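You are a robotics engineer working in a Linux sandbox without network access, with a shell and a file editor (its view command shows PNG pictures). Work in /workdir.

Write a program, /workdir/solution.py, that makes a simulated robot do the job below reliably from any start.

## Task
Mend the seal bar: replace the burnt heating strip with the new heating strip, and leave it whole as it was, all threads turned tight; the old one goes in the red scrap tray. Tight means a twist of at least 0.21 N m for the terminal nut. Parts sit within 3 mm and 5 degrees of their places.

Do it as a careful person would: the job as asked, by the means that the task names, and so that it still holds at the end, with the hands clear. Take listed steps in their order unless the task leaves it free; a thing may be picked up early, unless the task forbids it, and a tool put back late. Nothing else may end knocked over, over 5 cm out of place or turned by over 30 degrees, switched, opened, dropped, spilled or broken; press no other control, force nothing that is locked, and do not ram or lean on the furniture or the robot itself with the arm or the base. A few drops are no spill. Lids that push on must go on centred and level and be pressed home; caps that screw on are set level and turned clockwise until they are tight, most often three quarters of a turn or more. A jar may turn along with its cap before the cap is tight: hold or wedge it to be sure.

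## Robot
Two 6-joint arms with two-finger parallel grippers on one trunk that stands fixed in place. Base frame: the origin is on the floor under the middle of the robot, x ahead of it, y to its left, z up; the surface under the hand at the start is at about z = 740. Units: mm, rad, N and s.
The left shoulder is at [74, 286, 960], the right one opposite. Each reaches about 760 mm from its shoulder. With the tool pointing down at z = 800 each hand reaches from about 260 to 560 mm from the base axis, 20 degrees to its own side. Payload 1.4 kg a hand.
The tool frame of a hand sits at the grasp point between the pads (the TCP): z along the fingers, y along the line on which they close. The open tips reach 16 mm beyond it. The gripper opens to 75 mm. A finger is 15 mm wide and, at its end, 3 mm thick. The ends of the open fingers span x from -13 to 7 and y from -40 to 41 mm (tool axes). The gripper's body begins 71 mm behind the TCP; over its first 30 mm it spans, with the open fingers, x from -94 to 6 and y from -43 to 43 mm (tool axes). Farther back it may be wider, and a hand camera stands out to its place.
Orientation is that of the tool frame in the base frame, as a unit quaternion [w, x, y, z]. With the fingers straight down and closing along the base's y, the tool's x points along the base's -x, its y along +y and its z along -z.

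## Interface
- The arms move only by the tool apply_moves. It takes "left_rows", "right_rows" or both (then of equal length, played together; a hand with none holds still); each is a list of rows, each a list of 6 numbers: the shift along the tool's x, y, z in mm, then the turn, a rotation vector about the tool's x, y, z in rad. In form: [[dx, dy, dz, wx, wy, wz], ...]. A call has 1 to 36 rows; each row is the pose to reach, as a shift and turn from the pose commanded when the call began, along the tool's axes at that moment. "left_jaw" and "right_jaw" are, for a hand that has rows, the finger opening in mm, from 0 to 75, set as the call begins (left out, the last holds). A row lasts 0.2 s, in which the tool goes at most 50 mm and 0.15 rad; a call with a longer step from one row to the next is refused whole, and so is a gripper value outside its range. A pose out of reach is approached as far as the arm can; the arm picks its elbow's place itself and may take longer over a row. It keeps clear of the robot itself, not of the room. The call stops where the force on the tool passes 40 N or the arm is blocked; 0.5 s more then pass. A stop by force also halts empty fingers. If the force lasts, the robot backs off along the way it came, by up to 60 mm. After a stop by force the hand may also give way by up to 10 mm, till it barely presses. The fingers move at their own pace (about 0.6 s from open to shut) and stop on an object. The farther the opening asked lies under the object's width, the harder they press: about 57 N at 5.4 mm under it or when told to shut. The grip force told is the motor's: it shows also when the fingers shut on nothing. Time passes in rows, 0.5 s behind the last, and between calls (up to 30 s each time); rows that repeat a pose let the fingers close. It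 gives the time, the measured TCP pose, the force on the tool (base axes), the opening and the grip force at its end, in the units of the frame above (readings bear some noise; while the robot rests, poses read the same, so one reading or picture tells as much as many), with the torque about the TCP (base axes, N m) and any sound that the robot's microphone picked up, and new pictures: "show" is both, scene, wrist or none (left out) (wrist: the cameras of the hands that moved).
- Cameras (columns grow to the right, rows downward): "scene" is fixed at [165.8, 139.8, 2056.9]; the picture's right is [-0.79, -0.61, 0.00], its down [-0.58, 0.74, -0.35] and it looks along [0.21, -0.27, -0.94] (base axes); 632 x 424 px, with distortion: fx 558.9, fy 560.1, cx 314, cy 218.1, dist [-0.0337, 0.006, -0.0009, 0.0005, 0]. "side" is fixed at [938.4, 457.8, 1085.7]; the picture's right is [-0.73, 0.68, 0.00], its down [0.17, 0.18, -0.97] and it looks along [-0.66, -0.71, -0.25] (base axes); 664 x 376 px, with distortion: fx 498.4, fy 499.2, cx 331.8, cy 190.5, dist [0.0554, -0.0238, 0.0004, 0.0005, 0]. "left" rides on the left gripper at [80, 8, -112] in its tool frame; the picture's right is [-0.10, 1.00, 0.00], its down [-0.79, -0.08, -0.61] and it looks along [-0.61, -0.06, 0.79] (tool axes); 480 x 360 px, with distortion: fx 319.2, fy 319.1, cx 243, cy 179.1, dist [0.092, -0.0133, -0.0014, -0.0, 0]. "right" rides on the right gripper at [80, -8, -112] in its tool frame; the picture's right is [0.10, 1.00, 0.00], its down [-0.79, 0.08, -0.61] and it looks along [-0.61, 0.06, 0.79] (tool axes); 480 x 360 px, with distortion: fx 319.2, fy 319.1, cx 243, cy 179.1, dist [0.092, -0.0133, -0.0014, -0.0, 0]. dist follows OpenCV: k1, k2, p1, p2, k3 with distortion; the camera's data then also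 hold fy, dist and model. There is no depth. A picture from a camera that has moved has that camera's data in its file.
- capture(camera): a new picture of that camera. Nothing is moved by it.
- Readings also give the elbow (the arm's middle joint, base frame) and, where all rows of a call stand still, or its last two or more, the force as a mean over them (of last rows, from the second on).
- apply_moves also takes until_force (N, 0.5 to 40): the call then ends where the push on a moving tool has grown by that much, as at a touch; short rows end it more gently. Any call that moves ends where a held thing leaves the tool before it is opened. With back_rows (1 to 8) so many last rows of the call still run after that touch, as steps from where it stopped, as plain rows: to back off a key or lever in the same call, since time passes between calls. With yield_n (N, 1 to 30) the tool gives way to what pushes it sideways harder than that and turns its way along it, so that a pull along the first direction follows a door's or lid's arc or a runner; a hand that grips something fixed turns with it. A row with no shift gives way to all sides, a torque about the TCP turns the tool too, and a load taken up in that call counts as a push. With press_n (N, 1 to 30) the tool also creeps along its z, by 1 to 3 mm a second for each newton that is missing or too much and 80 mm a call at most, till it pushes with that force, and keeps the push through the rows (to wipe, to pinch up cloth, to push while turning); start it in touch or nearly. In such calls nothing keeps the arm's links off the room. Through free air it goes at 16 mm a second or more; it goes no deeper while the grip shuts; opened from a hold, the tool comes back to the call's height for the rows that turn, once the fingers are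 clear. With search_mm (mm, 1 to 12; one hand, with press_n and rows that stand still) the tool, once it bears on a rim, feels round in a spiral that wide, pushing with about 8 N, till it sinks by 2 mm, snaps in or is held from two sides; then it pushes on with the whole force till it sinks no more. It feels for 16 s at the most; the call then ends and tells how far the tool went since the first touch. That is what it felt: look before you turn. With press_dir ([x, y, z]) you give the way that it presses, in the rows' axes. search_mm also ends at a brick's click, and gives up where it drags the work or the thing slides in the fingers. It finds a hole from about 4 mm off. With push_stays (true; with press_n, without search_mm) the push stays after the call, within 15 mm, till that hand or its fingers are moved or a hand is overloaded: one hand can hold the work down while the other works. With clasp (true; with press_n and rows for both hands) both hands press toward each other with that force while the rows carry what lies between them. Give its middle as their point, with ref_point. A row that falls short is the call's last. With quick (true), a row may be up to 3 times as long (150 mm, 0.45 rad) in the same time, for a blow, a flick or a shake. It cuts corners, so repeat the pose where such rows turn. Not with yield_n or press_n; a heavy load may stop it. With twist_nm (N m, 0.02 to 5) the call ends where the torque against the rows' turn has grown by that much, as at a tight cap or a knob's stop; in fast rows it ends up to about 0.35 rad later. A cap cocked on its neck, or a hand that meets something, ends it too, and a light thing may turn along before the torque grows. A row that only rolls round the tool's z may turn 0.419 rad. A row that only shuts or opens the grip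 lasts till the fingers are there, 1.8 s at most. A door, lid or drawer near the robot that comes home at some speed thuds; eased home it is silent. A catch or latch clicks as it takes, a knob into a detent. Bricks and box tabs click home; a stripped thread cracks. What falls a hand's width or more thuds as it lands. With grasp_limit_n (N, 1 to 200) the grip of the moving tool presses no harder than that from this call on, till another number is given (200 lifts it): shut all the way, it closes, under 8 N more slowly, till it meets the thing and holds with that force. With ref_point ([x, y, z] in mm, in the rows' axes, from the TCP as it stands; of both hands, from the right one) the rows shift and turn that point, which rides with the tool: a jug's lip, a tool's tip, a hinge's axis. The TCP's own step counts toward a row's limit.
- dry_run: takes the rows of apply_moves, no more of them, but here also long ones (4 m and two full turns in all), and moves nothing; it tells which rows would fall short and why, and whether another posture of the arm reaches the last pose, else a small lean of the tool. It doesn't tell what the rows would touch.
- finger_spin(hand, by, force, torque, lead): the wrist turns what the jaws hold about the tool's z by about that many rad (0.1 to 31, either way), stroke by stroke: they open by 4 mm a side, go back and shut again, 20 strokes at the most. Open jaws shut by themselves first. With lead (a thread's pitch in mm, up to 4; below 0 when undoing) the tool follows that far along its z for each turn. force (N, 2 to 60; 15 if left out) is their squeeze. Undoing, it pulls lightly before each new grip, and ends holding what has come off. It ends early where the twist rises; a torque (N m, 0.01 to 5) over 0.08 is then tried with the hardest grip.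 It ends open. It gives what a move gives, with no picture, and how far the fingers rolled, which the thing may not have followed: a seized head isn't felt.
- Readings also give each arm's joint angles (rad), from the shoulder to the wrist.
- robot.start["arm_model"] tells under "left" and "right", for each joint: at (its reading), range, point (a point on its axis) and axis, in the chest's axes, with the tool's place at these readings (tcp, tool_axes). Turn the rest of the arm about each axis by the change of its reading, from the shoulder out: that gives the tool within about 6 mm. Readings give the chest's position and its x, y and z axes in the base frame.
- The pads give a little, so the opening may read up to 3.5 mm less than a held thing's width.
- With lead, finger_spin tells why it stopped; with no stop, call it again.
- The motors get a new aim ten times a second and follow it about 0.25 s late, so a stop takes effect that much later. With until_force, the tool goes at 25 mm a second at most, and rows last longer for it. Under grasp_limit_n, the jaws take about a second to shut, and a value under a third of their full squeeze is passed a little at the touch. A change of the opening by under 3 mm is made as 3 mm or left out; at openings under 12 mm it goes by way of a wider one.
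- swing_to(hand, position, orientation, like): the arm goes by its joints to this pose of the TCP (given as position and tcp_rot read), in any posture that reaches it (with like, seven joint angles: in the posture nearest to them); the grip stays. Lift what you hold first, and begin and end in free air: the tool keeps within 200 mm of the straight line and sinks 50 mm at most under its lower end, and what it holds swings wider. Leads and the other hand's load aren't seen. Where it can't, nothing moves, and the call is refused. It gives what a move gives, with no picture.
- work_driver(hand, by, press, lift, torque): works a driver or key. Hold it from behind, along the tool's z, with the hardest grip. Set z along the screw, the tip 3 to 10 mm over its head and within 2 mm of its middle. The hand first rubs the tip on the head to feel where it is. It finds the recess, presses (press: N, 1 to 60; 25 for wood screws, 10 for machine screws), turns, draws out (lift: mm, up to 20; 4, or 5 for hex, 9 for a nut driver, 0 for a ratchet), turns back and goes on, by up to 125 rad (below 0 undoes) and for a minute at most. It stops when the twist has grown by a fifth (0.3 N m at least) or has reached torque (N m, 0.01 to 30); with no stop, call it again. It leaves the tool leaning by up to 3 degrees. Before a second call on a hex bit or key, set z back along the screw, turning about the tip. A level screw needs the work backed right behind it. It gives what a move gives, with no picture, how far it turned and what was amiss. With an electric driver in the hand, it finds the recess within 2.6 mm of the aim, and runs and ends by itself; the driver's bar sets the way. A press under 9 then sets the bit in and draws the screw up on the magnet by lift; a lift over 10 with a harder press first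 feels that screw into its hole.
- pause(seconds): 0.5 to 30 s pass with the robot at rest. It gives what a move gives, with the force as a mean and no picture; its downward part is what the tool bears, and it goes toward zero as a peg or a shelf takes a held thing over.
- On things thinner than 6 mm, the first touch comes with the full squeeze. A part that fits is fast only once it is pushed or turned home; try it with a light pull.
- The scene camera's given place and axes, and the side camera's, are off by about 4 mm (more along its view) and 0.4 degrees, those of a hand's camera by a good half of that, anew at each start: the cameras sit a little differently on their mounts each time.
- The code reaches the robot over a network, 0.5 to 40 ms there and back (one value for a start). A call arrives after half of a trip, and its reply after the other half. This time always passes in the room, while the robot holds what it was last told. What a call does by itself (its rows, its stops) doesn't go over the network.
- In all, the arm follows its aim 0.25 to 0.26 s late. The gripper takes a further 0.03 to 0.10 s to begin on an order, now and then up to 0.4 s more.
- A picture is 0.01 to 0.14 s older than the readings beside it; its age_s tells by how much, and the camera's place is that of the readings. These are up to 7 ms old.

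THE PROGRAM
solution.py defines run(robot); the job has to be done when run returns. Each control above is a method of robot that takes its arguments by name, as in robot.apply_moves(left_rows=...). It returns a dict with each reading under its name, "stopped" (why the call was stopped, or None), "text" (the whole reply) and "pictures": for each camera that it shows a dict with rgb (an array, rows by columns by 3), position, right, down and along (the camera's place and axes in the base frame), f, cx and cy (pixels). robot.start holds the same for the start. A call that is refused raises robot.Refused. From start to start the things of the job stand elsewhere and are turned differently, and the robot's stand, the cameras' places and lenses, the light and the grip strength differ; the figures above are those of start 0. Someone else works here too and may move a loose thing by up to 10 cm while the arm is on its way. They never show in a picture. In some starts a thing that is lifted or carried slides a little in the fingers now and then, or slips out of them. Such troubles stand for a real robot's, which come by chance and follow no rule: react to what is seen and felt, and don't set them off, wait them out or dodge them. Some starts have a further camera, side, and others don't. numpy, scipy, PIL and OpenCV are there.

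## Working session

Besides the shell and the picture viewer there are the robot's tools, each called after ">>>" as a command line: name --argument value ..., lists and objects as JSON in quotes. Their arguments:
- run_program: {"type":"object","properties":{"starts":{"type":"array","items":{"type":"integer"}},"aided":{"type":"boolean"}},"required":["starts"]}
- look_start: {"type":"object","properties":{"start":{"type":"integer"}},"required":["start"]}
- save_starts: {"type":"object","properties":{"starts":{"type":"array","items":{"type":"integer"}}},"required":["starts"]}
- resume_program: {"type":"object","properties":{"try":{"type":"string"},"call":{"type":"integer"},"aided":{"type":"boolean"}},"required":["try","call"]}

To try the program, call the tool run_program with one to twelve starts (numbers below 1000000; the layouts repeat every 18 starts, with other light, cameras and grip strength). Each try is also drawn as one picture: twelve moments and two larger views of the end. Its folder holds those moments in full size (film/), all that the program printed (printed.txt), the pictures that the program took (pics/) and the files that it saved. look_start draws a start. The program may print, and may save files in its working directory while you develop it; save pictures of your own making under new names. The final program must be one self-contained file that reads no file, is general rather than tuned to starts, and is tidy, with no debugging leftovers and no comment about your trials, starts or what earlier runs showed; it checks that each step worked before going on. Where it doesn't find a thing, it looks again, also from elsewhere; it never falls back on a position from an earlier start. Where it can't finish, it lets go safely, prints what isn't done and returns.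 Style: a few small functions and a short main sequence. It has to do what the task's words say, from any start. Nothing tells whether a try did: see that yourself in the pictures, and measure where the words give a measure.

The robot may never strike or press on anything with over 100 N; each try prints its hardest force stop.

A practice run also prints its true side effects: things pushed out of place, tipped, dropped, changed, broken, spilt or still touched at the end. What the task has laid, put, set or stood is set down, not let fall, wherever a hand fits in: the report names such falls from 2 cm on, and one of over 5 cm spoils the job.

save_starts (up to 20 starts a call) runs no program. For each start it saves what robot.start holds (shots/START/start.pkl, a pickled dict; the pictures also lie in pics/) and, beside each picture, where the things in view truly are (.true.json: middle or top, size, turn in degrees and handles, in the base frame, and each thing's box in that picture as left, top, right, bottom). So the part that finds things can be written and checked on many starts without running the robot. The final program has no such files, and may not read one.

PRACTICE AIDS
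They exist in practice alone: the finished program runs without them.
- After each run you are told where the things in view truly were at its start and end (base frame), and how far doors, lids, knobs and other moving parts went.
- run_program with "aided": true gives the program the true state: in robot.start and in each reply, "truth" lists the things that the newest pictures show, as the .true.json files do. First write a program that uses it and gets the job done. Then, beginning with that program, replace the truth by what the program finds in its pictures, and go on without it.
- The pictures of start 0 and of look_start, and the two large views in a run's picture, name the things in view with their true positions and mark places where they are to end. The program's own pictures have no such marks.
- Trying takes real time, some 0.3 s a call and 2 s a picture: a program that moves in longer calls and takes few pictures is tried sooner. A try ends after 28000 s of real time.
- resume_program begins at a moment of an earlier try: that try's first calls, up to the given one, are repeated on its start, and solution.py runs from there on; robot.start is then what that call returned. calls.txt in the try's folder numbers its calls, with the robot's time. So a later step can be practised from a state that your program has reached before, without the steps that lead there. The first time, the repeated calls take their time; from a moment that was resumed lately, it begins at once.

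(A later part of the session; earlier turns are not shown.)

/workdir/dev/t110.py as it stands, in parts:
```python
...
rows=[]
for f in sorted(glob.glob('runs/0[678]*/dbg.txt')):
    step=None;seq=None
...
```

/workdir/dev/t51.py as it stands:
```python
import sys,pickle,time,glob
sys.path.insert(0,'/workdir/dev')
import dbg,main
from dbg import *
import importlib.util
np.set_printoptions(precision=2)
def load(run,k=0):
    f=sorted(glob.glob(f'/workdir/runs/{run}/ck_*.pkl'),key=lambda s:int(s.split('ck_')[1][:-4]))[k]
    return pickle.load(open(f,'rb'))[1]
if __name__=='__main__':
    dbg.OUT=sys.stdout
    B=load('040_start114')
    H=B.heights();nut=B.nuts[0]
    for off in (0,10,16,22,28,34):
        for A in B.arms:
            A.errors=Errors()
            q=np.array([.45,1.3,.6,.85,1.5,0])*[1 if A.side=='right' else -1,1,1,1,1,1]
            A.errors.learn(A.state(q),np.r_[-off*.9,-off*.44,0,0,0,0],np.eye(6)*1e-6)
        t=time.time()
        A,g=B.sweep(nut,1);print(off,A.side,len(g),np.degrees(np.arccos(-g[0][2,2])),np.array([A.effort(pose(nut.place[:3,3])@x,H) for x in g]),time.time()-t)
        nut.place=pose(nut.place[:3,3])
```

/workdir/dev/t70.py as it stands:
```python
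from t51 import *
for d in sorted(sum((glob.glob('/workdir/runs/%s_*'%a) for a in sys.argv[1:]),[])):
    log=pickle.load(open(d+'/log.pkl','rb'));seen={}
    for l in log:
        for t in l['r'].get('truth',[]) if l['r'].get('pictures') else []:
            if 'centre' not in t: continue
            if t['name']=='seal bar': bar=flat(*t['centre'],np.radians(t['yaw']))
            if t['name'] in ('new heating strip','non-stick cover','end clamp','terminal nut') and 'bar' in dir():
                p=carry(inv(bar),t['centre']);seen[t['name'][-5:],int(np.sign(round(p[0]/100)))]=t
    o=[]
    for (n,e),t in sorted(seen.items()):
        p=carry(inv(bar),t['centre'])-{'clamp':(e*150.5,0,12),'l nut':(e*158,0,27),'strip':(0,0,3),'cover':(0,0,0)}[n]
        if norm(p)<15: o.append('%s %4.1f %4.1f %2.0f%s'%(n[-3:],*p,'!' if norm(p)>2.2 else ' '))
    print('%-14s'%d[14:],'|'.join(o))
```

>>> run_program --starts '[99991,99995,99996,99998,99999,100001,100002,100004,100005,100007,100008,100014]' --aided true

```text
start 99991: the program ran to its end; ended at 1343 s after 512 calls; force stops 1, the hardest at 40 N; side effects: none; picture: runs/088_start99991/film.png
truly, at the start (base frame, mm): new heating strip middle [451.0, -179.0, 756.0], turned -130.0 degrees; non-stick cover middle [439.0, -64.0, 775.0], turned -135.0 degrees; end clamp middle [546.0, 42.0, 787.0], turned -135.0 degrees; end clamp middle [333.0, -171.0, 787.0], turned 45.0 degrees; terminal nut middle [551.0, 47.0, 802.0], turned -135.0 degrees; terminal nut middle [327.0, -176.0, 802.0], turned -135.0 degrees; scrap top [342.0, 28.0, 744.0], turned -135.0 degrees; red scrap tray middle [342.0, 28.0, 752.0], turned -135.0 degrees; seal bar middle [439.0, -64.0, 775.0], turned -135.0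 degrees; strip rest middle [470.0, -195.0, 747.0], turned -130.0 degrees; figure eight type block middle [128.0, -408.0, 761.0], turned -135.0 degrees; leaflet middle [641.0, -307.0, 873.0], turned -131.0 degrees; figure seven type block middle [175.0, -455.0, 761.0], turned -135.0 degrees; type tray middle [87.0, -402.0, 746.0], turned -135.0 degrees; figure four type block middle [139.0, -490.0, 761.0], turned -135.0 degrees
truly, at the end (base frame, mm): new heating strip middle [440.0, -64.0, 778.0], turned -135.0 degrees; non-stick cover middle [441.0, -65.0, 775.0], turned -135.0 degrees; end clamp middle [547.0, 41.0, 787.0], turned -136.0 degrees; end clamp middle [333.0, -172.0, 787.0], turned 43.0 degrees; terminal nut middle [551.0, 47.0, 802.0], turned 135.0 degrees; terminal nut middle [327.0, -176.0, 802.0], turned 141.0 degrees; burnt heating strip middle [345.0, 26.0, 746.0], turned -136.0 degrees; scrap top [343.0, 26.0, 744.0], turned -135.0 degrees; figure four type block middle [139.0, -490.0, 761.0], turned -135.0 degrees; figure eight type block middle [128.0, -408.0, 761.0], turned -135.0 degrees; figure seven type block middle [175.0, -455.0, 761.0], turned -135.0 degrees; type tray middle [87.0, -402.0, 746.0], turned -135.0 degrees; type holder middle [-98.0, -588.0, 761.0], turned -135.0 degrees; clamp frame middle [4.0, -690.0, 750.0], turned -135.0 degrees; leaflet middle [145.0, -831.0, 873.0], turned -135.0 degrees; red scrap tray middle [343.0, 26.0, 752.0], turned -135.0 degrees
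the cover is not midway between the studs
stopped in row 1 (right hand): the force on the tool passed its limit at 40 N (the readings are from after the stop); the commanded pose is now the measured one

start 99995: the program ran to its end; ended at 1346 s after 485 calls; force stops 0; side effects: none; picture: runs/088_start99995/film.png
truly, at the start (base frame, mm): new heating strip middle [436.0, 104.0, 756.0], turned -92.0 degrees; non-stick cover middle [356.0, 115.0, 775.0], turned -90.0 degrees; end clamp middle [356.0, 265.0, 787.0], turned -90.0 degrees; end clamp middle [356.0, -35.0, 787.0], turned 90.0 degrees; terminal nut middle [356.0, 273.0, 802.0], turned -90.0 degrees; terminal nut middle [356.0, -43.0, 802.0], turned -90.0 degrees; scrap top [238.0, -4.0, 744.0], turned -79.0 degrees; red scrap tray middle [238.0, -4.0, 752.0], turned -79.0 degrees; seal bar middle [356.0, 115.0, 775.0], turned -90.0 degrees; strip rest middle [461.0, 104.0, 747.0], turned -92.0 degrees; figure six type block middle [313.0, -348.0, 761.0], turned -90.0 degrees; figure eight type block middle [379.0, -348.0, 761.0], turned -90.0 degrees; leaflet middle [659.0, 156.0, 873.0], turned -89.0 degrees; type tray middle [346.0, -373.0, 746.0], turned -90.0 degrees; figure seven type block middle [445.0, -348.0, 761.0], turned -90.0 degrees
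truly, at the end (base frame, mm): new heating strip middle [357.0, 115.0, 778.0], turned -90.0 degrees; non-stick cover middle [357.0, 114.0, 775.0], turned -90.0 degrees; end clamp middle [357.0, 266.0, 787.0], turned -88.0 degrees; end clamp middle [356.0, -36.0, 787.0], turned 89.0 degrees; terminal nut middle [357.0, 273.0, 802.0], turned -152.0 degrees; terminal nut middle [355.0, -43.0, 802.0], turned -165.0 degrees; burnt heating strip middle [237.0, -2.0, 746.0], turned -80.0 degrees; scrap top [236.0, -4.0, 744.0], turned -80.0 degrees; frame nut middle [216.0, -485.0, 748.0], turned 90.0 degrees; slash type block middle [247.0, -398.0, 761.0], turned -90.0 degrees; seal bar middle [356.0, 115.0, 775.0], turned -90.0 degrees; dash type block middle [247.0, -348.0, 761.0], turned -90.0 degrees; slash type block middle [313.0, -398.0, 761.0], turned -90.0 degrees; figure six type block middle [313.0, -348.0, 761.0], turned -90.0 degrees; strip rest middle [459.0, 105.0, 747.0], turned -93.0 degrees; type holder middle [346.0, -635.0, 761.0], turned -90.0 degrees

start 99996: the program ran to its end; ended at 1365 s after 546 calls; force stops 0; side effects: none; picture: runs/088_start99996/film.png
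truly, at the start (base frame, mm): new heating strip middle [537.0, -245.0, 756.0], turned -132.0 degrees; non-stick cover middle [510.0, -135.0, 775.0], turned -135.0 degrees; end clamp middle [616.0, -29.0, 787.0], turned -135.0 degrees; end clamp middle [403.0, -242.0, 787.0], turned 45.0 degrees; terminal nut middle [622.0, -23.0, 802.0], turned -135.0 degrees; terminal nut middle [398.0, -247.0, 802.0], turned -135.0 degrees; scrap top [457.0, 7.0, 744.0], turned -137.0 degrees; seal bar middle [510.0, -135.0, 775.0], turned -135.0 degrees; figure six type block middle [152.0, -432.0, 761.0], turned -135.0 degrees; strip rest middle [556.0, -261.0, 747.0], turned -132.0 degrees; dash type block middle [105.0, -385.0, 761.0], turned -135.0 degrees; figure eight type block middle [199.0, -479.0, 761.0], turned -135.0 degrees; red scrap tray middle [457.0, 7.0, 752.0], turned -137.0 degrees; figure seven type block middle [245.0, -525.0, 761.0], turned -135.0 degrees; type tray middle [158.0, -473.0, 746.0], turned -135.0 degrees; slash type block middle [117.0, -467.0, 761.0], turned -135.0 degrees
truly, at the end (base frame, mm): new heating strip middle [509.0, -136.0, 778.0], turned -135.0 degrees; non-stick cover middle [509.0, -136.0, 775.0], turned -135.0 degrees; end clamp middle [615.0, -29.0, 787.0], turned -137.0 degrees; end clamp middle [403.0, -242.0, 787.0], turned 43.0 degrees; terminal nut middle [622.0, -24.0, 802.0], turned 70.0 degrees; terminal nut middle [397.0, -247.0, 802.0], turned 171.0 degrees; burnt heating strip middle [461.0, 14.0, 746.0], turned -136.0 degrees; scrap top [456.0, 13.0, 744.0], turned -135.0 degrees; slash type block middle [117.0, -467.0, 761.0], turned -135.0 degrees; figure six type block middle [152.0, -432.0, 761.0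], turned -135.0 degrees; figure two type block middle [163.0, -514.0, 761.0], turned -135.0 degrees; dash type block middle [105.0, -385.0, 761.0], turned -135.0 degrees; figure eight type block middle [199.0, -479.0, 761.0], turned -135.0 degrees; type tray middle [158.0, -473.0, 746.0], turned -135.0 degrees; figure four type block middle [210.0, -561.0, 761.0], turned -135.0 degrees; figure seven type block middle [245.0, -525.0, 761.0], turned -135.0 degrees

start 99998: the program ran to its end; ended at 1320 s after 477 calls; force stops 0; side effects: none; picture: runs/088_start99998/film.png
truly, at the start (base frame, mm): new heating strip middle [470.0, -163.0, 756.0], turned -134.0 degrees; non-stick cover middle [439.0, -64.0, 775.0], turned -135.0 degrees; end clamp middle [546.0, 42.0, 787.0], turned -135.0 degrees; end clamp middle [333.0, -171.0, 787.0], turned 45.0 degrees; terminal nut middle [551.0, 47.0, 802.0], turned -135.0 degrees; terminal nut middle [327.0, -176.0, 802.0], turned -135.0 degrees; scrap top [409.0, 74.0, 744.0], turned -138.0 degrees; red scrap tray middle [409.0, 74.0, 752.0], turned -138.0 degrees; seal bar middle [439.0, -64.0, 775.0], turned -135.0 degrees; strip rest middle [488.0, -181.0, 747.0], turned -134.0 degrees; figure eight type block middle [128.0, -408.0, 761.0], turned -135.0 degrees; figure seven type block middle [175.0, -455.0, 761.0], turned -135.0 degrees; type tray middle [87.0, -402.0, 746.0], turned -135.0 degrees; leaflet middle [662.0, -247.0, 873.0], turned -134.0 degrees; figure four type block middle [139.0, -490.0, 761.0], turned -135.0 degrees
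truly, at the end (base frame, mm): new heating strip middle [438.0, -65.0, 778.0], turned -135.0 degrees; non-stick cover middle [438.0, -65.0, 775.0], turned -135.0 degrees; end clamp middle [545.0, 42.0, 787.0], turned -136.0 degrees; end clamp middle [332.0, -172.0, 787.0], turned 46.0 degrees; terminal nut middle [551.0, 47.0, 802.0], turned 131.0 degrees; terminal nut middle [327.0, -177.0, 802.0], turned -125.0 degrees; burnt heating strip middle [414.0, 75.0, 746.0], turned -137.0 degrees; scrap top [412.0, 70.0, 744.0], turned -137.0 degrees; figure four type block middle [139.0, -490.0, 761.0], turned -135.0 degrees; figure eight type block middle [128.0, -408.0, 761.0], turned -135.0 degrees; figure seven type block middle [175.0, -455.0, 761.0], turned -135.0 degrees; type tray middle [87.0, -402.0, 746.0], turned -135.0 degrees; type holder middle [-98.0, -588.0, 761.0], turned -135.0 degrees; clamp frame middle [4.0, -690.0, 750.0], turned -135.0 degrees; red scrap tray middle [412.0, 70.0, 752.0], turned -137.0 degrees; leaflet middle [145.0, -831.0, 873.0], turned -135.0 degrees

start 99999: the program ran to its end; ended at 1221 s after 451 calls; force stops 0; side effects: none; picture: runs/088_start99999/film.png
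truly, at the start (base frame, mm): new heating strip middle [503.0, -250.0, 756.0], turned -136.0 degrees; non-stick cover middle [368.0, -206.0, 775.0], turned -135.0 degrees; end clamp middle [475.0, -99.0, 787.0], turned -135.0 degrees; end clamp middle [262.0, -312.0, 787.0], turned 45.0 degrees; terminal nut middle [480.0, -94.0, 802.0], turned -135.0 degrees; terminal nut middle [257.0, -318.0, 802.0], turned -135.0 degrees; scrap top [343.0, -47.0, 744.0], turned -142.0 degrees; red scrap tray middle [343.0, -47.0, 752.0], turned -142.0 degrees; seal bar middle [368.0, -206.0, 775.0], turned -135.0 degrees; strip rest middle [520.0, -267.0, 747.0], turned -136.0 degrees; figure eight type block middle [57.0, -549.0, 761.0], turned -135.0 degrees; figure six type block middle [10.0, -503.0, 761.0], turned -135.0 degrees; figure seven type block middle [104.0, -596.0, 761.0], turned -135.0 degrees; leaflet middle [673.0, -358.0, 873.0], turned -136.0 degrees; type tray middle [16.0, -544.0, 746.0], turned -135.0 degrees; slash type block middle [-25.0, -538.0, 761.0], turned -135.0 degrees
truly, at the end (base frame, mm): new heating strip middle [369.0, -207.0, 778.0], turned -135.0 degrees; non-stick cover middle [369.0, -207.0, 775.0], turned -135.0 degrees; end clamp middle [476.0, -100.0, 787.0], turned -135.0 degrees; end clamp middle [262.0, -314.0, 787.0], turned 43.0 degrees; terminal nut middle [480.0, -95.0, 802.0], turned -127.0 degrees; terminal nut middle [256.0, -318.0, 802.0], turned 144.0 degrees; burnt heating strip middle [345.0, -50.0, 746.0], turned -143.0 degrees; scrap top [346.0, -50.0, 744.0], turned -143.0 degrees; figure eight type block middle [57.0, -549.0, 761.0], turned -135.0 degrees; figure six type block middle [10.0, -503.0,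 761.0], turned -135.0 degrees; figure seven type block middle [104.0, -596.0, 761.0], turned -135.0 degrees; figure two type block middle [22.0, -585.0, 761.0], turned -135.0 degrees; slash type block middle [-25.0, -538.0, 761.0], turned -135.0 degrees; type tray middle [16.0, -544.0, 746.0], turned -135.0 degrees; figure four type block middle [68.0, -631.0, 761.0], turned -135.0 degrees; frame nut middle [-155.0, -531.0, 748.0], turned 45.0 degrees

start 100001: the program ran to its end; ended at 1340 s after 512 calls; force stops 0; side effects: none; picture: runs/088_start100001/film.png
truly, at the start (base frame, mm): new heating strip middle [492.0, -128.0, 756.0], turned -137.0 degrees; non-stick cover middle [439.0, -64.0, 775.0], turned -135.0 degrees; end clamp middle [546.0, 42.0, 787.0], turned -135.0 degrees; end clamp middle [333.0, -171.0, 787.0], turned 45.0 degrees; terminal nut middle [551.0, 47.0, 802.0], turned -135.0 degrees; terminal nut middle [327.0, -176.0, 802.0], turned -135.0 degrees; scrap top [276.0, -32.0, 744.0], turned -132.0 degrees; seal bar middle [439.0, -64.0, 775.0], turned -135.0 degrees; red scrap tray middle [276.0, -32.0, 752.0], turned -132.0 degrees; strip rest middle [509.0, -146.0, 747.0], turned -137.0 degrees; leaflet middle [626.0, -280.0, 873.0], turned -133.0 degrees; figure seven type block middle [175.0, -455.0, 761.0], turned -135.0 degrees; type tray middle [87.0, -402.0, 746.0], turned -135.0 degrees; figure four type block middle [139.0, -490.0, 761.0], turned -135.0 degrees
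truly, at the end (base frame, mm): new heating strip middle [440.0, -64.0, 778.0], turned -135.0 degrees; non-stick cover middle [440.0, -65.0, 775.0], turned -135.0 degrees; end clamp middle [547.0, 42.0, 787.0], turned -136.0 degrees; end clamp middle [332.0, -170.0, 787.0], turned 46.0 degrees; terminal nut middle [552.0, 47.0, 802.0], turned 131.0 degrees; terminal nut middle [327.0, -175.0, 802.0], turned 148.0 degrees; burnt heating strip middle [280.0, -25.0, 746.0], turned -132.0 degrees; scrap top [279.0, -27.0, 744.0], turned -132.0 degrees; figure two type block middle [93.0, -443.0, 761.0], turned -135.0 degrees; figure four type block middle [139.0, -490.0, 761.0], turned -135.0 degrees; figure eight type block middle [128.0, -408.0, 761.0], turned -135.0 degrees; figure seven type block middle [175.0, -455.0, 761.0], turned -135.0 degrees; slash type block middle [46.0, -397.0, 761.0], turned -135.0 degrees; type tray middle [87.0, -402.0, 746.0], turned -135.0 degrees; figure six type block middle [81.0, -361.0, 761.0], turned -135.0 degrees; slash type block middle [-1.0, -350.0, 761.0], turned -135.0 degrees
the clamp has turned under the nut

start 100002: the program ran to its end; ended at 1433 s after 566 calls; force stops 0; side effects: none; picture: runs/088_start100002/film.png
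truly, at the start (base frame, mm): new heating strip middle [603.0, 47.0, 756.0], turned -78.0 degrees; non-stick cover middle [506.0, -35.0, 775.0], turned -90.0 degrees; end clamp middle [506.0, 116.0, 787.0], turned -90.0 degrees; end clamp middle [506.0, -185.0, 787.0], turned 90.0 degrees; terminal nut middle [506.0, 123.0, 802.0], turned -90.0 degrees; terminal nut middle [506.0, -193.0, 802.0], turned -90.0 degrees; burnt heating strip middle [506.0, -35.0, 778.0], turned -90.0 degrees; scrap top [370.0, -81.0, 744.0], turned -90.0 degrees; dash type block middle [397.0, -498.0, 761.0], turned -90.0 degrees; slash type block middle [397.0, -548.0, 761.0], turned -90.0 degrees; figure six type block middle [463.0, -498.0, 761.0], turned -90.0 degrees; slash type block middle [463.0, -548.0, 761.0], turned -90.0 degrees; frame nut middle [366.0, -635.0, 748.0], turned 90.0 degrees; type tray middle [496.0, -523.0, 746.0], turned -90.0 degrees; figure eight type block middle [529.0, -498.0, 761.0], turned -90.0 degrees; figure two type block middle [529.0, -548.0, 761.0], turned -90.0 degrees
truly, at the end (base frame, mm): new heating strip middle [506.0, -35.0, 778.0], turned -90.0 degrees; non-stick cover middle [505.0, -34.0, 775.0], turned -90.0 degrees; end clamp middle [506.0, 116.0, 787.0], turned -90.0 degrees; end clamp middle [505.0, -186.0, 787.0], turned 90.0 degrees; terminal nut middle [506.0, 123.0, 802.0], turned -158.0 degrees; terminal nut middle [506.0, -193.0, 802.0], turned -153.0 degrees; burnt heating strip middle [372.0, -84.0, 746.0], turned -91.0 degrees; scrap top [370.0, -80.0, 744.0], turned -90.0 degrees; dash type block middle [397.0, -498.0, 761.0], turned -90.0 degrees; slash type block middle [397.0, -548.0, 761.0], turned -90.0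 degrees; frame nut middle [366.0, -635.0, 748.0], turned 90.0 degrees; figure six type block middle [463.0, -498.0, 761.0], turned -90.0 degrees; slash type block middle [463.0, -548.0, 761.0], turned -90.0 degrees
the cover is not midway between the studs
the cover is not midway between the studs
the cover has slid under its clamps

start 100004: the program ran to its end; ended at 1287 s after 493 calls; force stops 0; side effects: none; picture: runs/088_start100004/film.png
truly, at the start (base frame, mm): new heating strip middle [541.0, -97.0, 756.0], turned -142.0 degrees; non-stick cover middle [439.0, -64.0, 775.0], turned -135.0 degrees; end clamp middle [546.0, 42.0, 787.0], turned -135.0 degrees; end clamp middle [333.0, -171.0, 787.0], turned 45.0 degrees; terminal nut middle [551.0, 47.0, 802.0], turned -135.0 degrees; terminal nut middle [327.0, -176.0, 802.0], turned -135.0 degrees; burnt heating strip middle [439.0, -64.0, 778.0], turned -135.0 degrees; scrap top [326.0, -19.0, 744.0], turned -140.0 degrees; red scrap tray middle [326.0, -19.0, 752.0], turned -140.0 degrees; seal bar middle [439.0, -64.0, 775.0], turned -135.0 degrees; strip rest middle [557.0, -117.0, 747.0], turned -142.0 degrees; figure seven type block middle [175.0, -455.0, 761.0], turned -135.0 degrees; type tray middle [87.0, -402.0, 746.0], turned -135.0 degrees; leaflet middle [640.0, -315.0, 873.0], turned -131.0 degrees
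truly, at the end (base frame, mm): new heating strip middle [440.0, -65.0, 778.0], turned -135.0 degrees; non-stick cover middle [441.0, -64.0, 775.0], turned -135.0 degrees; end clamp middle [547.0, 42.0, 787.0], turned -135.0 degrees; end clamp middle [333.0, -170.0, 787.0], turned 43.0 degrees; terminal nut middle [551.0, 47.0, 802.0], turned 157.0 degrees; terminal nut middle [327.0, -176.0, 802.0], turned 145.0 degrees; burnt heating strip middle [326.0, -19.0, 746.0], turned -142.0 degrees; scrap top [322.0, -16.0, 744.0], turned -142.0 degrees; figure four type block middle [139.0, -490.0, 761.0], turned -135.0 degrees; figure seven type block middle [175.0, -455.0, 761.0], turned -135.0 degrees; type tray middle [87.0, -402.0, 746.0], turned -135.0 degrees; type holder middle [-98.0, -588.0, 761.0], turned -135.0 degrees; clamp frame middle [4.0, -690.0, 750.0], turned -135.0 degrees; leaflet middle [145.0, -831.0, 873.0], turned -135.0 degrees; red scrap tray middle [322.0, -16.0, 752.0], turned -142.0 degrees

start 100005: the program ran to its end; ended at 1280 s after 476 calls; force stops 0; side effects: none; picture: runs/088_start100005/film.png
truly, at the start (base frame, mm): new heating strip middle [596.0, -240.0, 756.0], turned -127.0 degrees; non-stick cover middle [474.0, -171.0, 775.0], turned -135.0 degrees; end clamp middle [581.0, -64.0, 787.0], turned -135.0 degrees; end clamp middle [368.0, -277.0, 787.0], turned 45.0 degrees; terminal nut middle [586.0, -59.0, 802.0], turned -135.0 degrees; terminal nut middle [363.0, -282.0, 802.0], turned -135.0 degrees; burnt heating strip middle [474.0, -171.0, 778.0], turned -135.0 degrees; scrap top [456.0, -1.0, 744.0], turned -130.0 degrees; red scrap tray middle [456.0, -1.0, 752.0], turned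 -130.0 degrees; seal bar middle [474.0, -171.0, 775.0], turned -135.0 degrees; figure eight type block middle [163.0, -514.0, 761.0], turned -135.0 degrees; strip rest middle [616.0, -255.0, 747.0], turned -127.0 degrees; figure seven type block middle [210.0, -561.0, 761.0], turned -135.0 degrees; type tray middle [122.0, -508.0, 746.0], turned -135.0 degrees; slash type block middle [81.0, -503.0, 761.0], turned -135.0 degrees; figure two type block middle [128.0, -549.0, 761.0], turned -135.0 degrees
truly, at the end (base frame, mm): new heating strip middle [474.0, -171.0, 778.0], turned -135.0 degrees; non-stick cover middle [474.0, -171.0, 775.0], turned -135.0 degrees; end clamp middle [581.0, -65.0, 787.0], turned -135.0 degrees; end clamp middle [367.0, -278.0, 787.0], turned 45.0 degrees; terminal nut middle [586.0, -60.0, 802.0], turned 25.0 degrees; terminal nut middle [362.0, -282.0, 802.0], turned 174.0 degrees; burnt heating strip middle [457.0, -1.0, 746.0], turned -130.0 degrees; scrap top [458.0, -2.0, 744.0], turned -129.0 degrees; slash type block middle [81.0, -503.0, 761.0], turned -135.0 degrees; figure six type block middle [117.0, -467.0, 761.0], turned -135.0 degrees; figure two type block middle [128.0, -549.0, 761.0], turned -135.0 degrees; figure eight type block middle [163.0, -514.0, 761.0], turned -135.0 degrees; type tray middle [122.0, -508.0, 746.0], turned -135.0 degrees; figure four type block middle [175.0, -596.0, 761.0], turned -135.0 degrees; frame nut middle [-49.0, -496.0, 748.0], turned 45.0 degrees; figure seven type block middle [210.0, -561.0, 761.0], turned -135.0 degrees

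start 100007: the program ran to its end; ended at 1505 s after 590 calls; force stops 0; side effects: none; picture: runs/088_start100007/film.png
truly, at the start (base frame, mm): new heating strip middle [405.0, -215.0, 756.0], turned -137.0 degrees; non-stick cover middle [368.0, -135.0, 775.0], turned -135.0 degrees; end clamp middle [475.0, -29.0, 787.0], turned -135.0 degrees; end clamp middle [262.0, -242.0, 787.0], turned 45.0 degrees; terminal nut middle [480.0, -23.0, 802.0], turned -135.0 degrees; terminal nut middle [257.0, -247.0, 802.0], turned -135.0 degrees; scrap top [309.0, -32.0, 744.0], turned -131.0 degrees; red scrap tray middle [309.0, -32.0, 752.0], turned -131.0 degrees; seal bar middle [368.0, -135.0, 775.0], turned -135.0 degrees; strip rest middle [422.0, -233.0, 747.0], turned -137.0 degrees; leaflet middle [639.0, -287.0, 873.0], turned -133.0 degrees; figure seven type block middle [104.0, -525.0, 761.0], turned -135.0 degrees; type tray middle [16.0, -473.0, 746.0], turned -135.0 degrees
truly, at the end (base frame, mm): new heating strip middle [369.0, -135.0, 778.0], turned -135.0 degrees; non-stick cover middle [368.0, -134.0, 775.0], turned -135.0 degrees; end clamp middle [476.0, -29.0, 787.0], turned -136.0 degrees; end clamp middle [262.0, -242.0, 787.0], turned 42.0 degrees; terminal nut middle [480.0, -24.0, 802.0], turned 46.0 degrees; terminal nut middle [256.0, -246.0, 802.0], turned 147.0 degrees; burnt heating strip middle [295.0, -22.0, 746.0], turned -128.0 degrees; scrap top [295.0, -20.0, 744.0], turned -126.0 degrees; figure eight type block middle [57.0, -479.0, 761.0], turned -135.0 degrees; figure seven type block middle [104.0, -525.0, 761.0], turned -135.0 degrees; figure two type block middle [22.0, -514.0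, 761.0], turned -135.0 degrees; figure four type block middle [68.0, -561.0, 761.0], turned -135.0 degrees; type tray middle [16.0, -473.0, 746.0], turned -135.0 degrees; frame nut middle [-155.0, -460.0, 748.0], turned 45.0 degrees; type holder middle [-169.0, -658.0, 761.0], turned -135.0 degrees; clamp frame middle [-67.0, -761.0, 750.0], turned -135.0 degrees
stopped in row 1 (left hand): the held thing left the tool; the commanded pose is now the measured one
the terminal nut is not seen at its place
stopped in row 1 (left hand): the held thing left the tool; the commanded pose is now the measured one
the cover is not midway between the studs
the clamp has turned under the nut

start 100008: the program ran to its end; ended at 1226 s after 459 calls; force stops 0; side effects: none; picture: runs/088_start100008/film.png
truly, at the start (base frame, mm): new heating strip middle [526.0, -239.0, 756.0], turned -132.0 degrees; non-stick cover middle [439.0, -206.0, 775.0], turned -135.0 degrees; end clamp middle [546.0, -99.0, 787.0], turned -135.0 degrees; end clamp middle [333.0, -312.0, 787.0], turned 45.0 degrees; terminal nut middle [551.0, -94.0, 802.0], turned -135.0 degrees; terminal nut middle [327.0, -318.0, 802.0], turned -135.0 degrees; scrap top [377.0, -72.0, 744.0], turned -139.0 degrees; red scrap tray middle [377.0, -72.0, 752.0], turned -139.0 degrees; seal bar middle [439.0, -206.0, 775.0], turned -135.0 degrees; strip rest middle [544.0, -256.0, 747.0], turned -132.0 degrees; leaflet middle [582.0, -495.0, 873.0], turned -142.0 degrees; figure six type block middle [81.0, -503.0, 761.0], turned -135.0 degrees; figure eight type block middle [128.0, -549.0, 761.0], turned -135.0 degrees; figure seven type block middle [175.0, -596.0, 761.0],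 turned -135.0 degrees; type tray middle [87.0, -544.0, 746.0], turned -135.0 degrees; slash type block middle [46.0, -538.0, 761.0], turned -135.0 degrees
truly, at the end (base frame, mm): new heating strip middle [438.0, -206.0, 778.0], turned -135.0 degrees; non-stick cover middle [439.0, -206.0, 775.0], turned -135.0 degrees; end clamp middle [545.0, -99.0, 787.0], turned -136.0 degrees; end clamp middle [332.0, -313.0, 787.0], turned 45.0 degrees; terminal nut middle [550.0, -94.0, 802.0], turned 177.0 degrees; terminal nut middle [327.0, -318.0, 802.0], turned 134.0 degrees; burnt heating strip middle [379.0, -73.0, 746.0], turned -139.0 degrees; scrap top [378.0, -71.0, 744.0], turned -138.0 degrees; figure six type block middle [81.0, -503.0, 761.0], turned -135.0 degrees; dash type block middle [35.0, -456.0, 761.0], turned -135.0 degrees; slash type block middle [46.0, -538.0, 761.0], turned -135.0 degrees; figure eight type block middle [128.0, -549.0, 761.0], turned -135.0 degrees; slash type block middle [-1.0, -491.0, 761.0], turned -135.0 degrees; figure two type block middle [93.0, -585.0, 761.0], turned -135.0 degrees; type tray middle [87.0, -544.0, 746.0], turned -135.0 degrees; figure seven type block middle [175.0, -596.0, 761.0], turned -135.0 degrees

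start 100014: the program ran to its end; ended at 1366 s after 531 calls; force stops 0; side effects: none; picture: runs/088_start100014/film.png
truly, at the start (base frame, mm): new heating strip middle [537.0, -245.0, 756.0], turned -132.0 degrees; non-stick cover middle [510.0, -135.0, 775.0], turned -135.0 degrees; end clamp middle [616.0, -29.0, 787.0], turned -135.0 degrees; end clamp middle [403.0, -242.0, 787.0], turned 45.0 degrees; terminal nut middle [622.0, -23.0, 802.0], turned -135.0 degrees; terminal nut middle [398.0, -247.0, 802.0], turned -135.0 degrees; scrap top [457.0, 7.0, 744.0], turned -137.0 degrees; seal bar middle [510.0, -135.0, 775.0], turned -135.0 degrees; strip rest middle [556.0, -261.0, 747.0], turned -132.0 degrees; figure six type block middle [152.0, -432.0, 761.0], turned -135.0 degrees; dash type block middle [105.0, -385.0, 761.0], turned -135.0 degrees; figure eight type block middle [199.0, -479.0, 761.0], turned -135.0 degrees; red scrap tray middle [457.0, 7.0, 752.0], turned -137.0 degrees; figure seven type block middle [245.0, -525.0, 761.0], turned -135.0 degrees; type tray middle [158.0, -473.0, 746.0], turned -135.0 degrees; slash type block middle [117.0, -467.0, 761.0], turned -135.0 degrees
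truly, at the end (base frame, mm): new heating strip middle [509.0, -135.0, 778.0], turned -135.0 degrees; non-stick cover middle [508.0, -135.0, 775.0], turned -135.0 degrees; end clamp middle [616.0, -29.0, 787.0], turned -135.0 degrees; end clamp middle [402.0, -242.0, 787.0], turned 46.0 degrees; terminal nut middle [621.0, -24.0, 802.0], turned 109.0 degrees; terminal nut middle [397.0, -247.0, 802.0], turned -168.0 degrees; burnt heating strip middle [458.0, 6.0, 746.0], turned -137.0 degrees; scrap top [457.0, 7.0, 744.0], turned -137.0 degrees; slash type block middle [117.0, -467.0, 761.0], turned -135.0 degrees; figure two type block middle [163.0, -514.0, 761.0], turned -135.0 degrees; figure six type block middle [152.0, -432.0, 761.0], turned -135.0 degrees; figure eight type block middle [199.0, -479.0, 761.0], turned -135.0 degrees; dash type block middle [105.0, -385.0, 761.0], turned -135.0 degrees; type tray middle [158.0, -473.0, 746.0], turned -135.0 degrees; figure four type block middle [210.0, -561.0, 761.0], turned -135.0 degrees; figure seven type block middle [245.0, -525.0, 761.0], turned -135.0 degrees
the terminal nut is not seen at its place
```

```bash
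cd /workdir && cp dev/main_082.py solution.py; python dev/t70.py 088 | cut -c1-220; grep -h "RAISED" runs/088*/dbg.txt | cut -c1-42 | tr '\n' ';'; echo; grep "HOME\|MISHAP" runs/088*/dbg.txt | sed 's/runs.088_start//;s/.dbg.txt//' | cut -c1-130
```

```text
088_start100001 amp -0.8  1.4  0 |amp  0.1 -0.7  0 |ver  0.0  1.4  0 |nut -0.4  1.4  0 |nut -0.3 -0.7  0 |rip -0.7  0.7  0 
088_start100002 amp -0.5  0.0  0 |amp  0.5 -1.0  0 |ver -1.0 -1.0  0 |nut  0.0  0.0  0 |nut  0.0  0.0  0 |rip  0.0  0.0  0 
088_start100004 amp -0.8  1.4  0 |amp -0.6  0.0  0 |ver -1.4  1.4  0 |nut  0.3  0.7  0 |nut  0.4 -0.0  0 |rip  0.0  1.4  0 
088_start100005 amp -0.1  0.7  0 |amp  0.8 -0.0  0 |ver  0.0  0.0  0 |nut  0.3  0.7  0 |nut -0.3 -0.7  0 |rip  0.0  0.0  0 
088_start100007 amp -0.8  1.4  0 |amp  0.1  0.7  0 |ver -0.7 -0.7  0 |nut  0.3  0.7  0 |nut -0.3 -0.7  0 |rip -0.7  0.7  0 
088_start100008 amp -0.8  0.0  0 |amp  0.1  0.7  0 |ver -0.7  0.7  0 |nut -0.4  0.0  0 |nut -0.3  0.7  0 |rip  0.0 -0.0  0 
088_start100014 amp -0.1  0.7  0 |amp  0.8 -0.0  0 |ver -0.7  0.7  0 |ver  0.7 -0.7  0 |nut  0.3  0.7  0 |nut  0.4 -0.0  0 |rip  0.0  0.0  0 
088_start99991 amp -0.1  2.1  0 |amp  0.8  1.4  0 |ver -0.7  2.1  0!|nut  0.3  0.7  0 |nut  0.4 -0.0  0 |rip -0.7  0.7  0 
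088_start99995 amp -0.5  1.0  0 |amp  0.5  0.0  0 |ver  0.0  0.0  0 |ver  1.0  1.0  0 |nut -0.0  1.0  0 |nut  0.0 -1.0  0 |rip  0.0  1.0  0 
088_start99996 amp -0.1 -0.7  0 |amp -0.6 -0.0  0 |ver  0.0  0.0  0 |nut -1.1  0.7  0 |nut -0.3 -0.7  0 |rip  0.0  0.0  0 
088_start99998 amp -0.1 -0.7  0 |amp  0.8 -0.0  0 |ver  0.7 -0.7  0 |nut -0.4  0.0  0 |nut  0.4 -0.0  0 |rip  0.7 -0.7  0 
088_start99999 amp -1.5  0.7  0 |amp  0.1  0.7  0 |ver -0.7  0.7  0 |ver -0.7 -0.7  0 |nut -0.4 -0.0  0 |nut -0.3 -0.7  0 |rip -0.7  0.7  0 
  RAISED 71 False 8.2 0.55 0.54 0.65 [('te;  RAISED 140 False 9.7 0.70 0.74 0.83 [('t;  RAISED 67 False 7.1 0.60 0.66 0.64 [('te;  RAISED 137 False 11.7 0.44 0.61 0.71 [(';  RAISED 68 False 12.2 0.27 0.60 0.66 [('t;  RAISED 138 False 9.2 0.65 0.72 0.80 [('t;  RAISED 77 False 7.9 0.58 0.65 0.71 [('te;  RAISED 142 False 10.1 0.69 0.73 0.72 [(';  RAISED 71 False 13.8 0.18 0.49 0.74 [('t;  RAISED 187 False 11.0 0.66 0.73 0.82 [(';  RAISED 69 False 9.1 0.52 0.57 0.71 [('te;  RAISED 135 False 8.6 0.69 0.73 0.80 [('t;  RAISED 102 False 9.6 0.53 0.62 0.62 [('t;  RAISED 167 False 9.2 0.66 0.74 0.79 [('t;  RAISED 73 False 7.5 0.59 0.60 0.76 [('te;  RAISED 142 False 9.3 0.62 0.66 0.77 [('t;  RAISED 67 False 7.4 0.61 0.64 0.67 [('te;  RAISED 136 False 8.8 0.59 0.66 0.68 [('t;  RAISED 103 False 7.5 0.61 0.64 0.63 [('t;  RAISED 169 False 15.2 0.53 0.66 0.79 [(';  RAISED 72 False 12.6 0.20 0.56 0.76 [('t;  RAISED 142 False 8.4 0.73 0.73 0.78 [('t;  RAISED 67 False 7.4 0.66 0.68 0.75 [('te;  RAISED 133 False 10.4 0.60 0.75 0.84 [(';
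100001:  MISHAP 464 the clamp has turned under the nut tighten<persist
100002:  MISHAP 277 the cover is not midway between the studs thread<transfer<deliver<refit<persist
100002:  MISHAP 307 the cover is not midway between the studs thread<transfer<deliver<refit<persist
100002:  MISHAP 561 the cover has slid under its clamps check_cover<persist
100005:  HOME 404 3 (2.5 0.8 1.4|-0.1 -0.2 0.4)
100007:  MISHAP 74 stopped in row 1 (left hand): the held thing left the tool; the commanded pose is now the measured one move<got
100007:  MISHAP 77 the terminal nut is not seen at its place pin<look<approach
100007:  MISHAP 101 stopped in row 1 (left hand): the held thing left the tool; the commanded pose is now the measured one move<go
100007:  MISHAP 321 the cover is not midway between the studs thread<transfer<deliver<refit<persist
100007:  HOME 475 3 (2.3 1.1 0.3|0.0 -0.1 0.3)
100007:  MISHAP 544 the clamp has turned under the nut tighten<persist
100008:  HOME 388 3 (0.2 1.0 0.0|-0.2 -0.3 -0.1)
100014:  HOME 449 3 (1.4 -0.1 1.9|-0.2 -0.6 -0.1)
100014:  MISHAP 450 the terminal nut is not seen at its place pin<look<approach
99991:  MISHAP 277 the cover is not midway between the studs thread<transfer<deliver<refit<persist
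99991:  MISHAP 311 stopped in row 1 (right hand): the force on the tool passed its limit at 40 N (the readings are from after the 
99996:  HOME 187 5 (-1.9 0.7 -3.6|-0.1 0.6 -0.0)
99996:  HOME 240 3 (-3.0 -0.7 -3.5|-0.1 0.4 0.2)
99996:  HOME 316 3 (-0.6 0.3 -2.2|0.1 0.2 0.3)
99996:  HOME 363 3 (1.5 -0.6 -1.8|0.1 0.1 0.2)
99996:  HOME 390 3 (-2.6 -0.4 -3.4|-0.3 0.6 0.0)
99996:  HOME 473 5 (1.3 -0.5 1.7|-0.1 -0.3 -0.1)
99999:  MISHAP 239 neither arm can move the cover plan<cost<deliver<refit<persist
```

```bash
cd /workdir && sed -i "s#runs/0\[678\]\*#runs/088*#" dev/t110.py && python dev/t110.py; grep -B22 -A6 "MISHAP 311" runs/088_start99991/dbg.txt | cut -c1-190; echo; grep -B9 -A14 "MISHAP 74" runs/088_start100007/dbg.txt | cut -c1-200; echo;  grep -B5 -A8 "MISHAP 450" runs/088_start100014/dbg.txt | cut -c1-200
```

```text
strip 12 taps [ 0 10  1  0  0  0  0  0  0  0  1] second rim [ 0 12]
  sunk at [ 0.1  0.1 -6.9] [0.7 0.5 1.3]
    088_start100004 7 10 miss [ 5.6 -0.4] sd [0.6 0.4] sunk at [-0.3  0.5 -6.9]
cover 16 taps [ 0 16] second rim [16]
  sunk at [-0.6 -0.1 -7.6] [1.5 0.5 1. ]
clamp 24 taps [ 0 15  4  2  3] second rim [ 0 14  6  0  2  0  0  0  0  1  0  0  0  0  0  0  0  0  0  0  0  0  1]
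  sunk at [ 1.2  0.2 -7. ] [1.6 1.  1. ]
nut 24 taps [ 0 16  7  0  0  1] second rim [24]
  sunk at [-0.5 -0.3 -5.2] [1.  0.7 0.2]
    088_start99998 11 5 miss [ 0.1 -0.4] sd [1.1 0.4] sunk at [-2.1 -0.7 -5.4]
    move 294 r (1.7 1.2 -0.4|0.1 -0.1 0.0) F [-1.8 -1.4  0.7] M -0.03 jaw 21.1
    move 295 r (2.0 1.4 2.6|0.1 -0.4 0.1) F [3.1 1.3 2.3] M 0.00 jaw 21.1
  held 296  | load 0.86(0.5 0.0 0.5|0.1 0.4 0.2)
    at [ 4.7 -1.5  0.9] [148.7  -1.6   2.4]
  look 297  | jig 0.57/0.58/0.73 arm(-0.3 0.3 -0.1|0.0 0.1 0.1) | seal bar 0.62 0.2 0.2 0.0 0.1° | cover 0.87 3.6 2.5 0.0 0.1°
    at [ 4.4 -0.9  0. ] [148.4  -0.6   0. ]
  look 299  | jig 0.73/0.71/0.76 arm(0.2 0.0 -0.0|0.0 0.0 -0.0) | seal bar 0.70 0.1 0.2 0.0 0.1° | cover 0.86 0.7 0.2 0.0 -0.1°
    at [ 1.5 -0.6  0. ] [145.5  -1.    0. ]
  look 302  | jig 0.79/0.77 arm(-0.1 0.6 -0.0|0.0 -0.0 0.1) | seal bar 0.70 -0.1 -0.0 0.0 0.1° | cover 0.87 0.4 0.2 0.0 0.0°
    at [ 1.9 -0.7  0. ] [145.9  -1.1   0. ]
  look 305  | jig 0.72/0.82/0.81 arm(0.1 0.4 0.5|0.1 -0.0 0.1) | seal bar 0.67 0.0 -0.2 0.0 0.1°
  far end 0.70 [0.3 1.2 0.5]
  truth [('new heati', [440.0, -64.0, 778.0], -135.0, 0), ('non-stick', [440.0, -65.0, 775.0], -135.0, 0), ('end clamp', [294.0, -304.0, 747.0], 113.0, 0), ('end clamp', [336.0, -432.0, 747.
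STEP 9 put a clamp back n=305 t=0
    at [433.3  70.7 -40.3] 
    at [433.3  70.7 -40.3] 
  plan 0.5s cost 3.3 right lean 38 grip [ 8.8 -0.  15.3] to [555.9  47.6 780. ] -135
  plan 0.4s cost 3.3 right lean 38 grip [ 8.8 -0.  15.3] to [555.9  47.6 780. ] -135
  look 307  | end clamp 0.87 -0.7 -1.8 0.0 -0.3°
  look 309  | end clamp 0.81 -1.1 1.1 0.0 0.4°
    move 310 r (-0.1 0.4 0.1|-0.1 0.2 0.0) F [-0.5 -0.5  4.1] M 0.00 jaw 42.0
  !! 311 stopped in row 1 (right hand): the force on the tool passed its limit at 40 N (the readings are from after the stop) []
  MISHAP 311 stopped in row 1 (right hand): the force on the tool passed its limit at 40 N (the readings are from after the stop); the commanded pose is now the measured one move<take<transf
    move 311 r  F [0.9 0.9 0.9] M -0.01 jaw 25.4
    move 312 r  F [ 0.2 -0.6 -0.7] M -0.03 jaw 39.4
    at [435.1  69.8 -40.3] 
    at [435.1  69.8 -40.3] 
  plan 0.2s cost 3.3 right lean 38 grip [ 8.8 -0.  15.3] to [555.9  47.6 780. ] -135
  plan 0.2s cost 3.3 right lean 38 grip [ 8.8 -0.  15.3] to [555.9  47.6 780. ] -135

  look 64  | jig 0.71/0.76/0.84 arm(-0.7 -0.3 0.1|-0.1 -0.0 -0.2) | seal bar 0.76 0.4 0.4 0.0 0.2° | terminal  0.74 -0.1 0.2 -1.4 0.0°
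  look 66  | jig 0.76/0.81 arm(0.4 0.1 1.1|-0.1 0.2 0.0) | seal bar 0.68 0.3 0.5 0.0 0.0° | terminal  0.73 -0.1 0.1 0.8 -0.0°
    move 67 l (-0.4 0.1 -1.5|0.1 0.4 0.1) F [-1.5  1.2  1.8] M 0.03 jaw 45.1
    move 68 l  F [ 0.8 -0.3  3.1] M 0.00 jaw 26.9
    at [ 0.2 -0.1  5.1] 
  RAISED 71 False 13.8 0.18 0.49 0.74 [('terminal ', [479.0, -21.0, 821.0], 174.0, 0), ('terminal ', [257.0, -246.0, 802.0], -135.0, 0), ('seal bar', [369.0, -135.0, 775.0], -135.0, 0)]
    move 72 l (-1.2 1.2 -2.4|0.1 0.1 -0.0) F [-0.7  0.1 -1.6] M 0.03 jaw 27.8
  look 73  | jig 0.70/0.70/0.74 arm(-0.5 0.1 -0.7|0.1 0.1 -0.0) | seal bar 0.58 0.1 0.6 0.0 -0.1° | load 0.03/0.13/0.12/0.12/0.08/0.23(0.0 0.0 0.0|-0.0 -0.0 -0.0) at [158.    4.4  86.9]
  !! 74 stopped in row 1 (left hand): the held thing left the tool []
  MISHAP 74 stopped in row 1 (left hand): the held thing left the tool; the commanded pose is now the measured one move<goto<travel
    move 75 l  F [-0.3 -0.9  0. ] M 0.02 jaw 14.0
  plan 9.5s cost 1.0 left lean 30 grip [-5.6  0.  16.2] to [510. 110. 740.] 0
  MISHAP 77 the terminal nut is not seen at its place pin<look<approach
  look 77  | jig 0.67/0.69/0.84 arm(-0.1 -0.0 -0.1|0.0 0.0 0.0) | seal bar 0.64 0.3 0.3 0.0 0.1° | terminal  0.10
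    move 78 l  F [ 2.2 -2.   0. ] M 0.04 jaw 55.0
  changes 80 terminal nut 0.85 [462.  26.] -15 | 0.48 [396. 140.] -15 | 0.47 [366. 107.] -15 | 0.46 [348.  83.] -15
  fingers 0.89 (0.1 0.0 -0.3|0.0 0.0 -0.0)
  look 83  | jig 0.84/0.76 arm(5.8 6.0 -2.9|-0.7 2.0 2.1) | seal bar 0.87 0.7 0.1 0.0 0.1°
  look 85  | jig 0.80/0.68 arm(0.4 -0.8 -0.5|-0.4 -0.0 -0.0) | seal bar 0.76 -0.3 0.1 0.0 -0.1°
  pin 85  | terminal  0.67 0.2 -0.0 0.0 -0.1° [464.7  26.8 755.7] yaw 45 z-axis [   0    0 -100]   {U58 T48 E48 D68} [('terminal ', [453.0, 26.0, 748.0], 36.0, 180), ('terminal ', [257.0, -246.0, 802.
  look 88  | jig 0.66/0.66/0.53 arm(4.2 0.0 1.5|-0.0 0.1 0.2) | seal bar 0.47
  pin 88  | terminal  0.59 0.2 -0.6 0.0 -0.4° [465.5  24.6 755.7] yaw -136 z-axis [   0    0 -100]   {U49 T52 E54 D60} [('terminal ', [453.0, 26.0, 748.0], 36.0, 180), ('terminal ', [257.0, -246.0, 80
    at [ 15.6  52.5 -38.3] 
  tumble left lean 48 -> -30 to [512.7 116.5 756.8] yaw -3 z-axis [-37 -90 -21]

    at [-120.9 -104.6  -54. ] 
  plan 0.3s cost 0.2 right lean 0 grip [-1.2  0.  17.2] to [ 400.3 -240.9  794. ] 15
  plan 0.3s cost 0.2 right lean 0 grip [-1.2  0.  17.2] to [ 400.3 -240.9  794. ] 15
  look 446  | jig 0.82/0.86 arm(0.2 -0.6 0.1|-0.1 -0.0 -0.1) | terminal  0.72 1.2 1.1 0.0 -0.1°
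  HOME 449 3 (1.4 -0.1 1.9|-0.2 -0.6 -0.1)
  MISHAP 450 the terminal nut is not seen at its place pin<look<approach
  look 450  | terminal  0.00
    move 451 r  F [-0.5  0.9  0.9] M 0.01 jaw 55.3
  changes 454 terminal nut 0.85 [ 414. -472.] -15 | 0.44 [ 405. -271.] -15 | 0.44 [ 435. -355.] -15
  look 457 
  pin 457  | terminal  0.66 1.4 -0.6 0.0 1.4° [ 412.3 -476.2  740. ] yaw -113 z-axis [  0   0 100]   {U65 T42 E40 D55} [('terminal ', [621.0, -23.0, 802.0], 109.0, 0), ('terminal ', [409.0, -481.0, 74
  look 460 
  pin 460  | terminal  0.68 1.1 -0.5 0.0 -0.8° [ 412.3 -476.8  740. ] yaw -35 z-axis [  0   0 100]   {U67 T41 E34 D53} [('terminal ', [621.0, -23.0, 802.0], 109.0, 0), ('terminal ', [409.0, -481.0, 74
    at [-158.4 -175.2  -54. ] 
```

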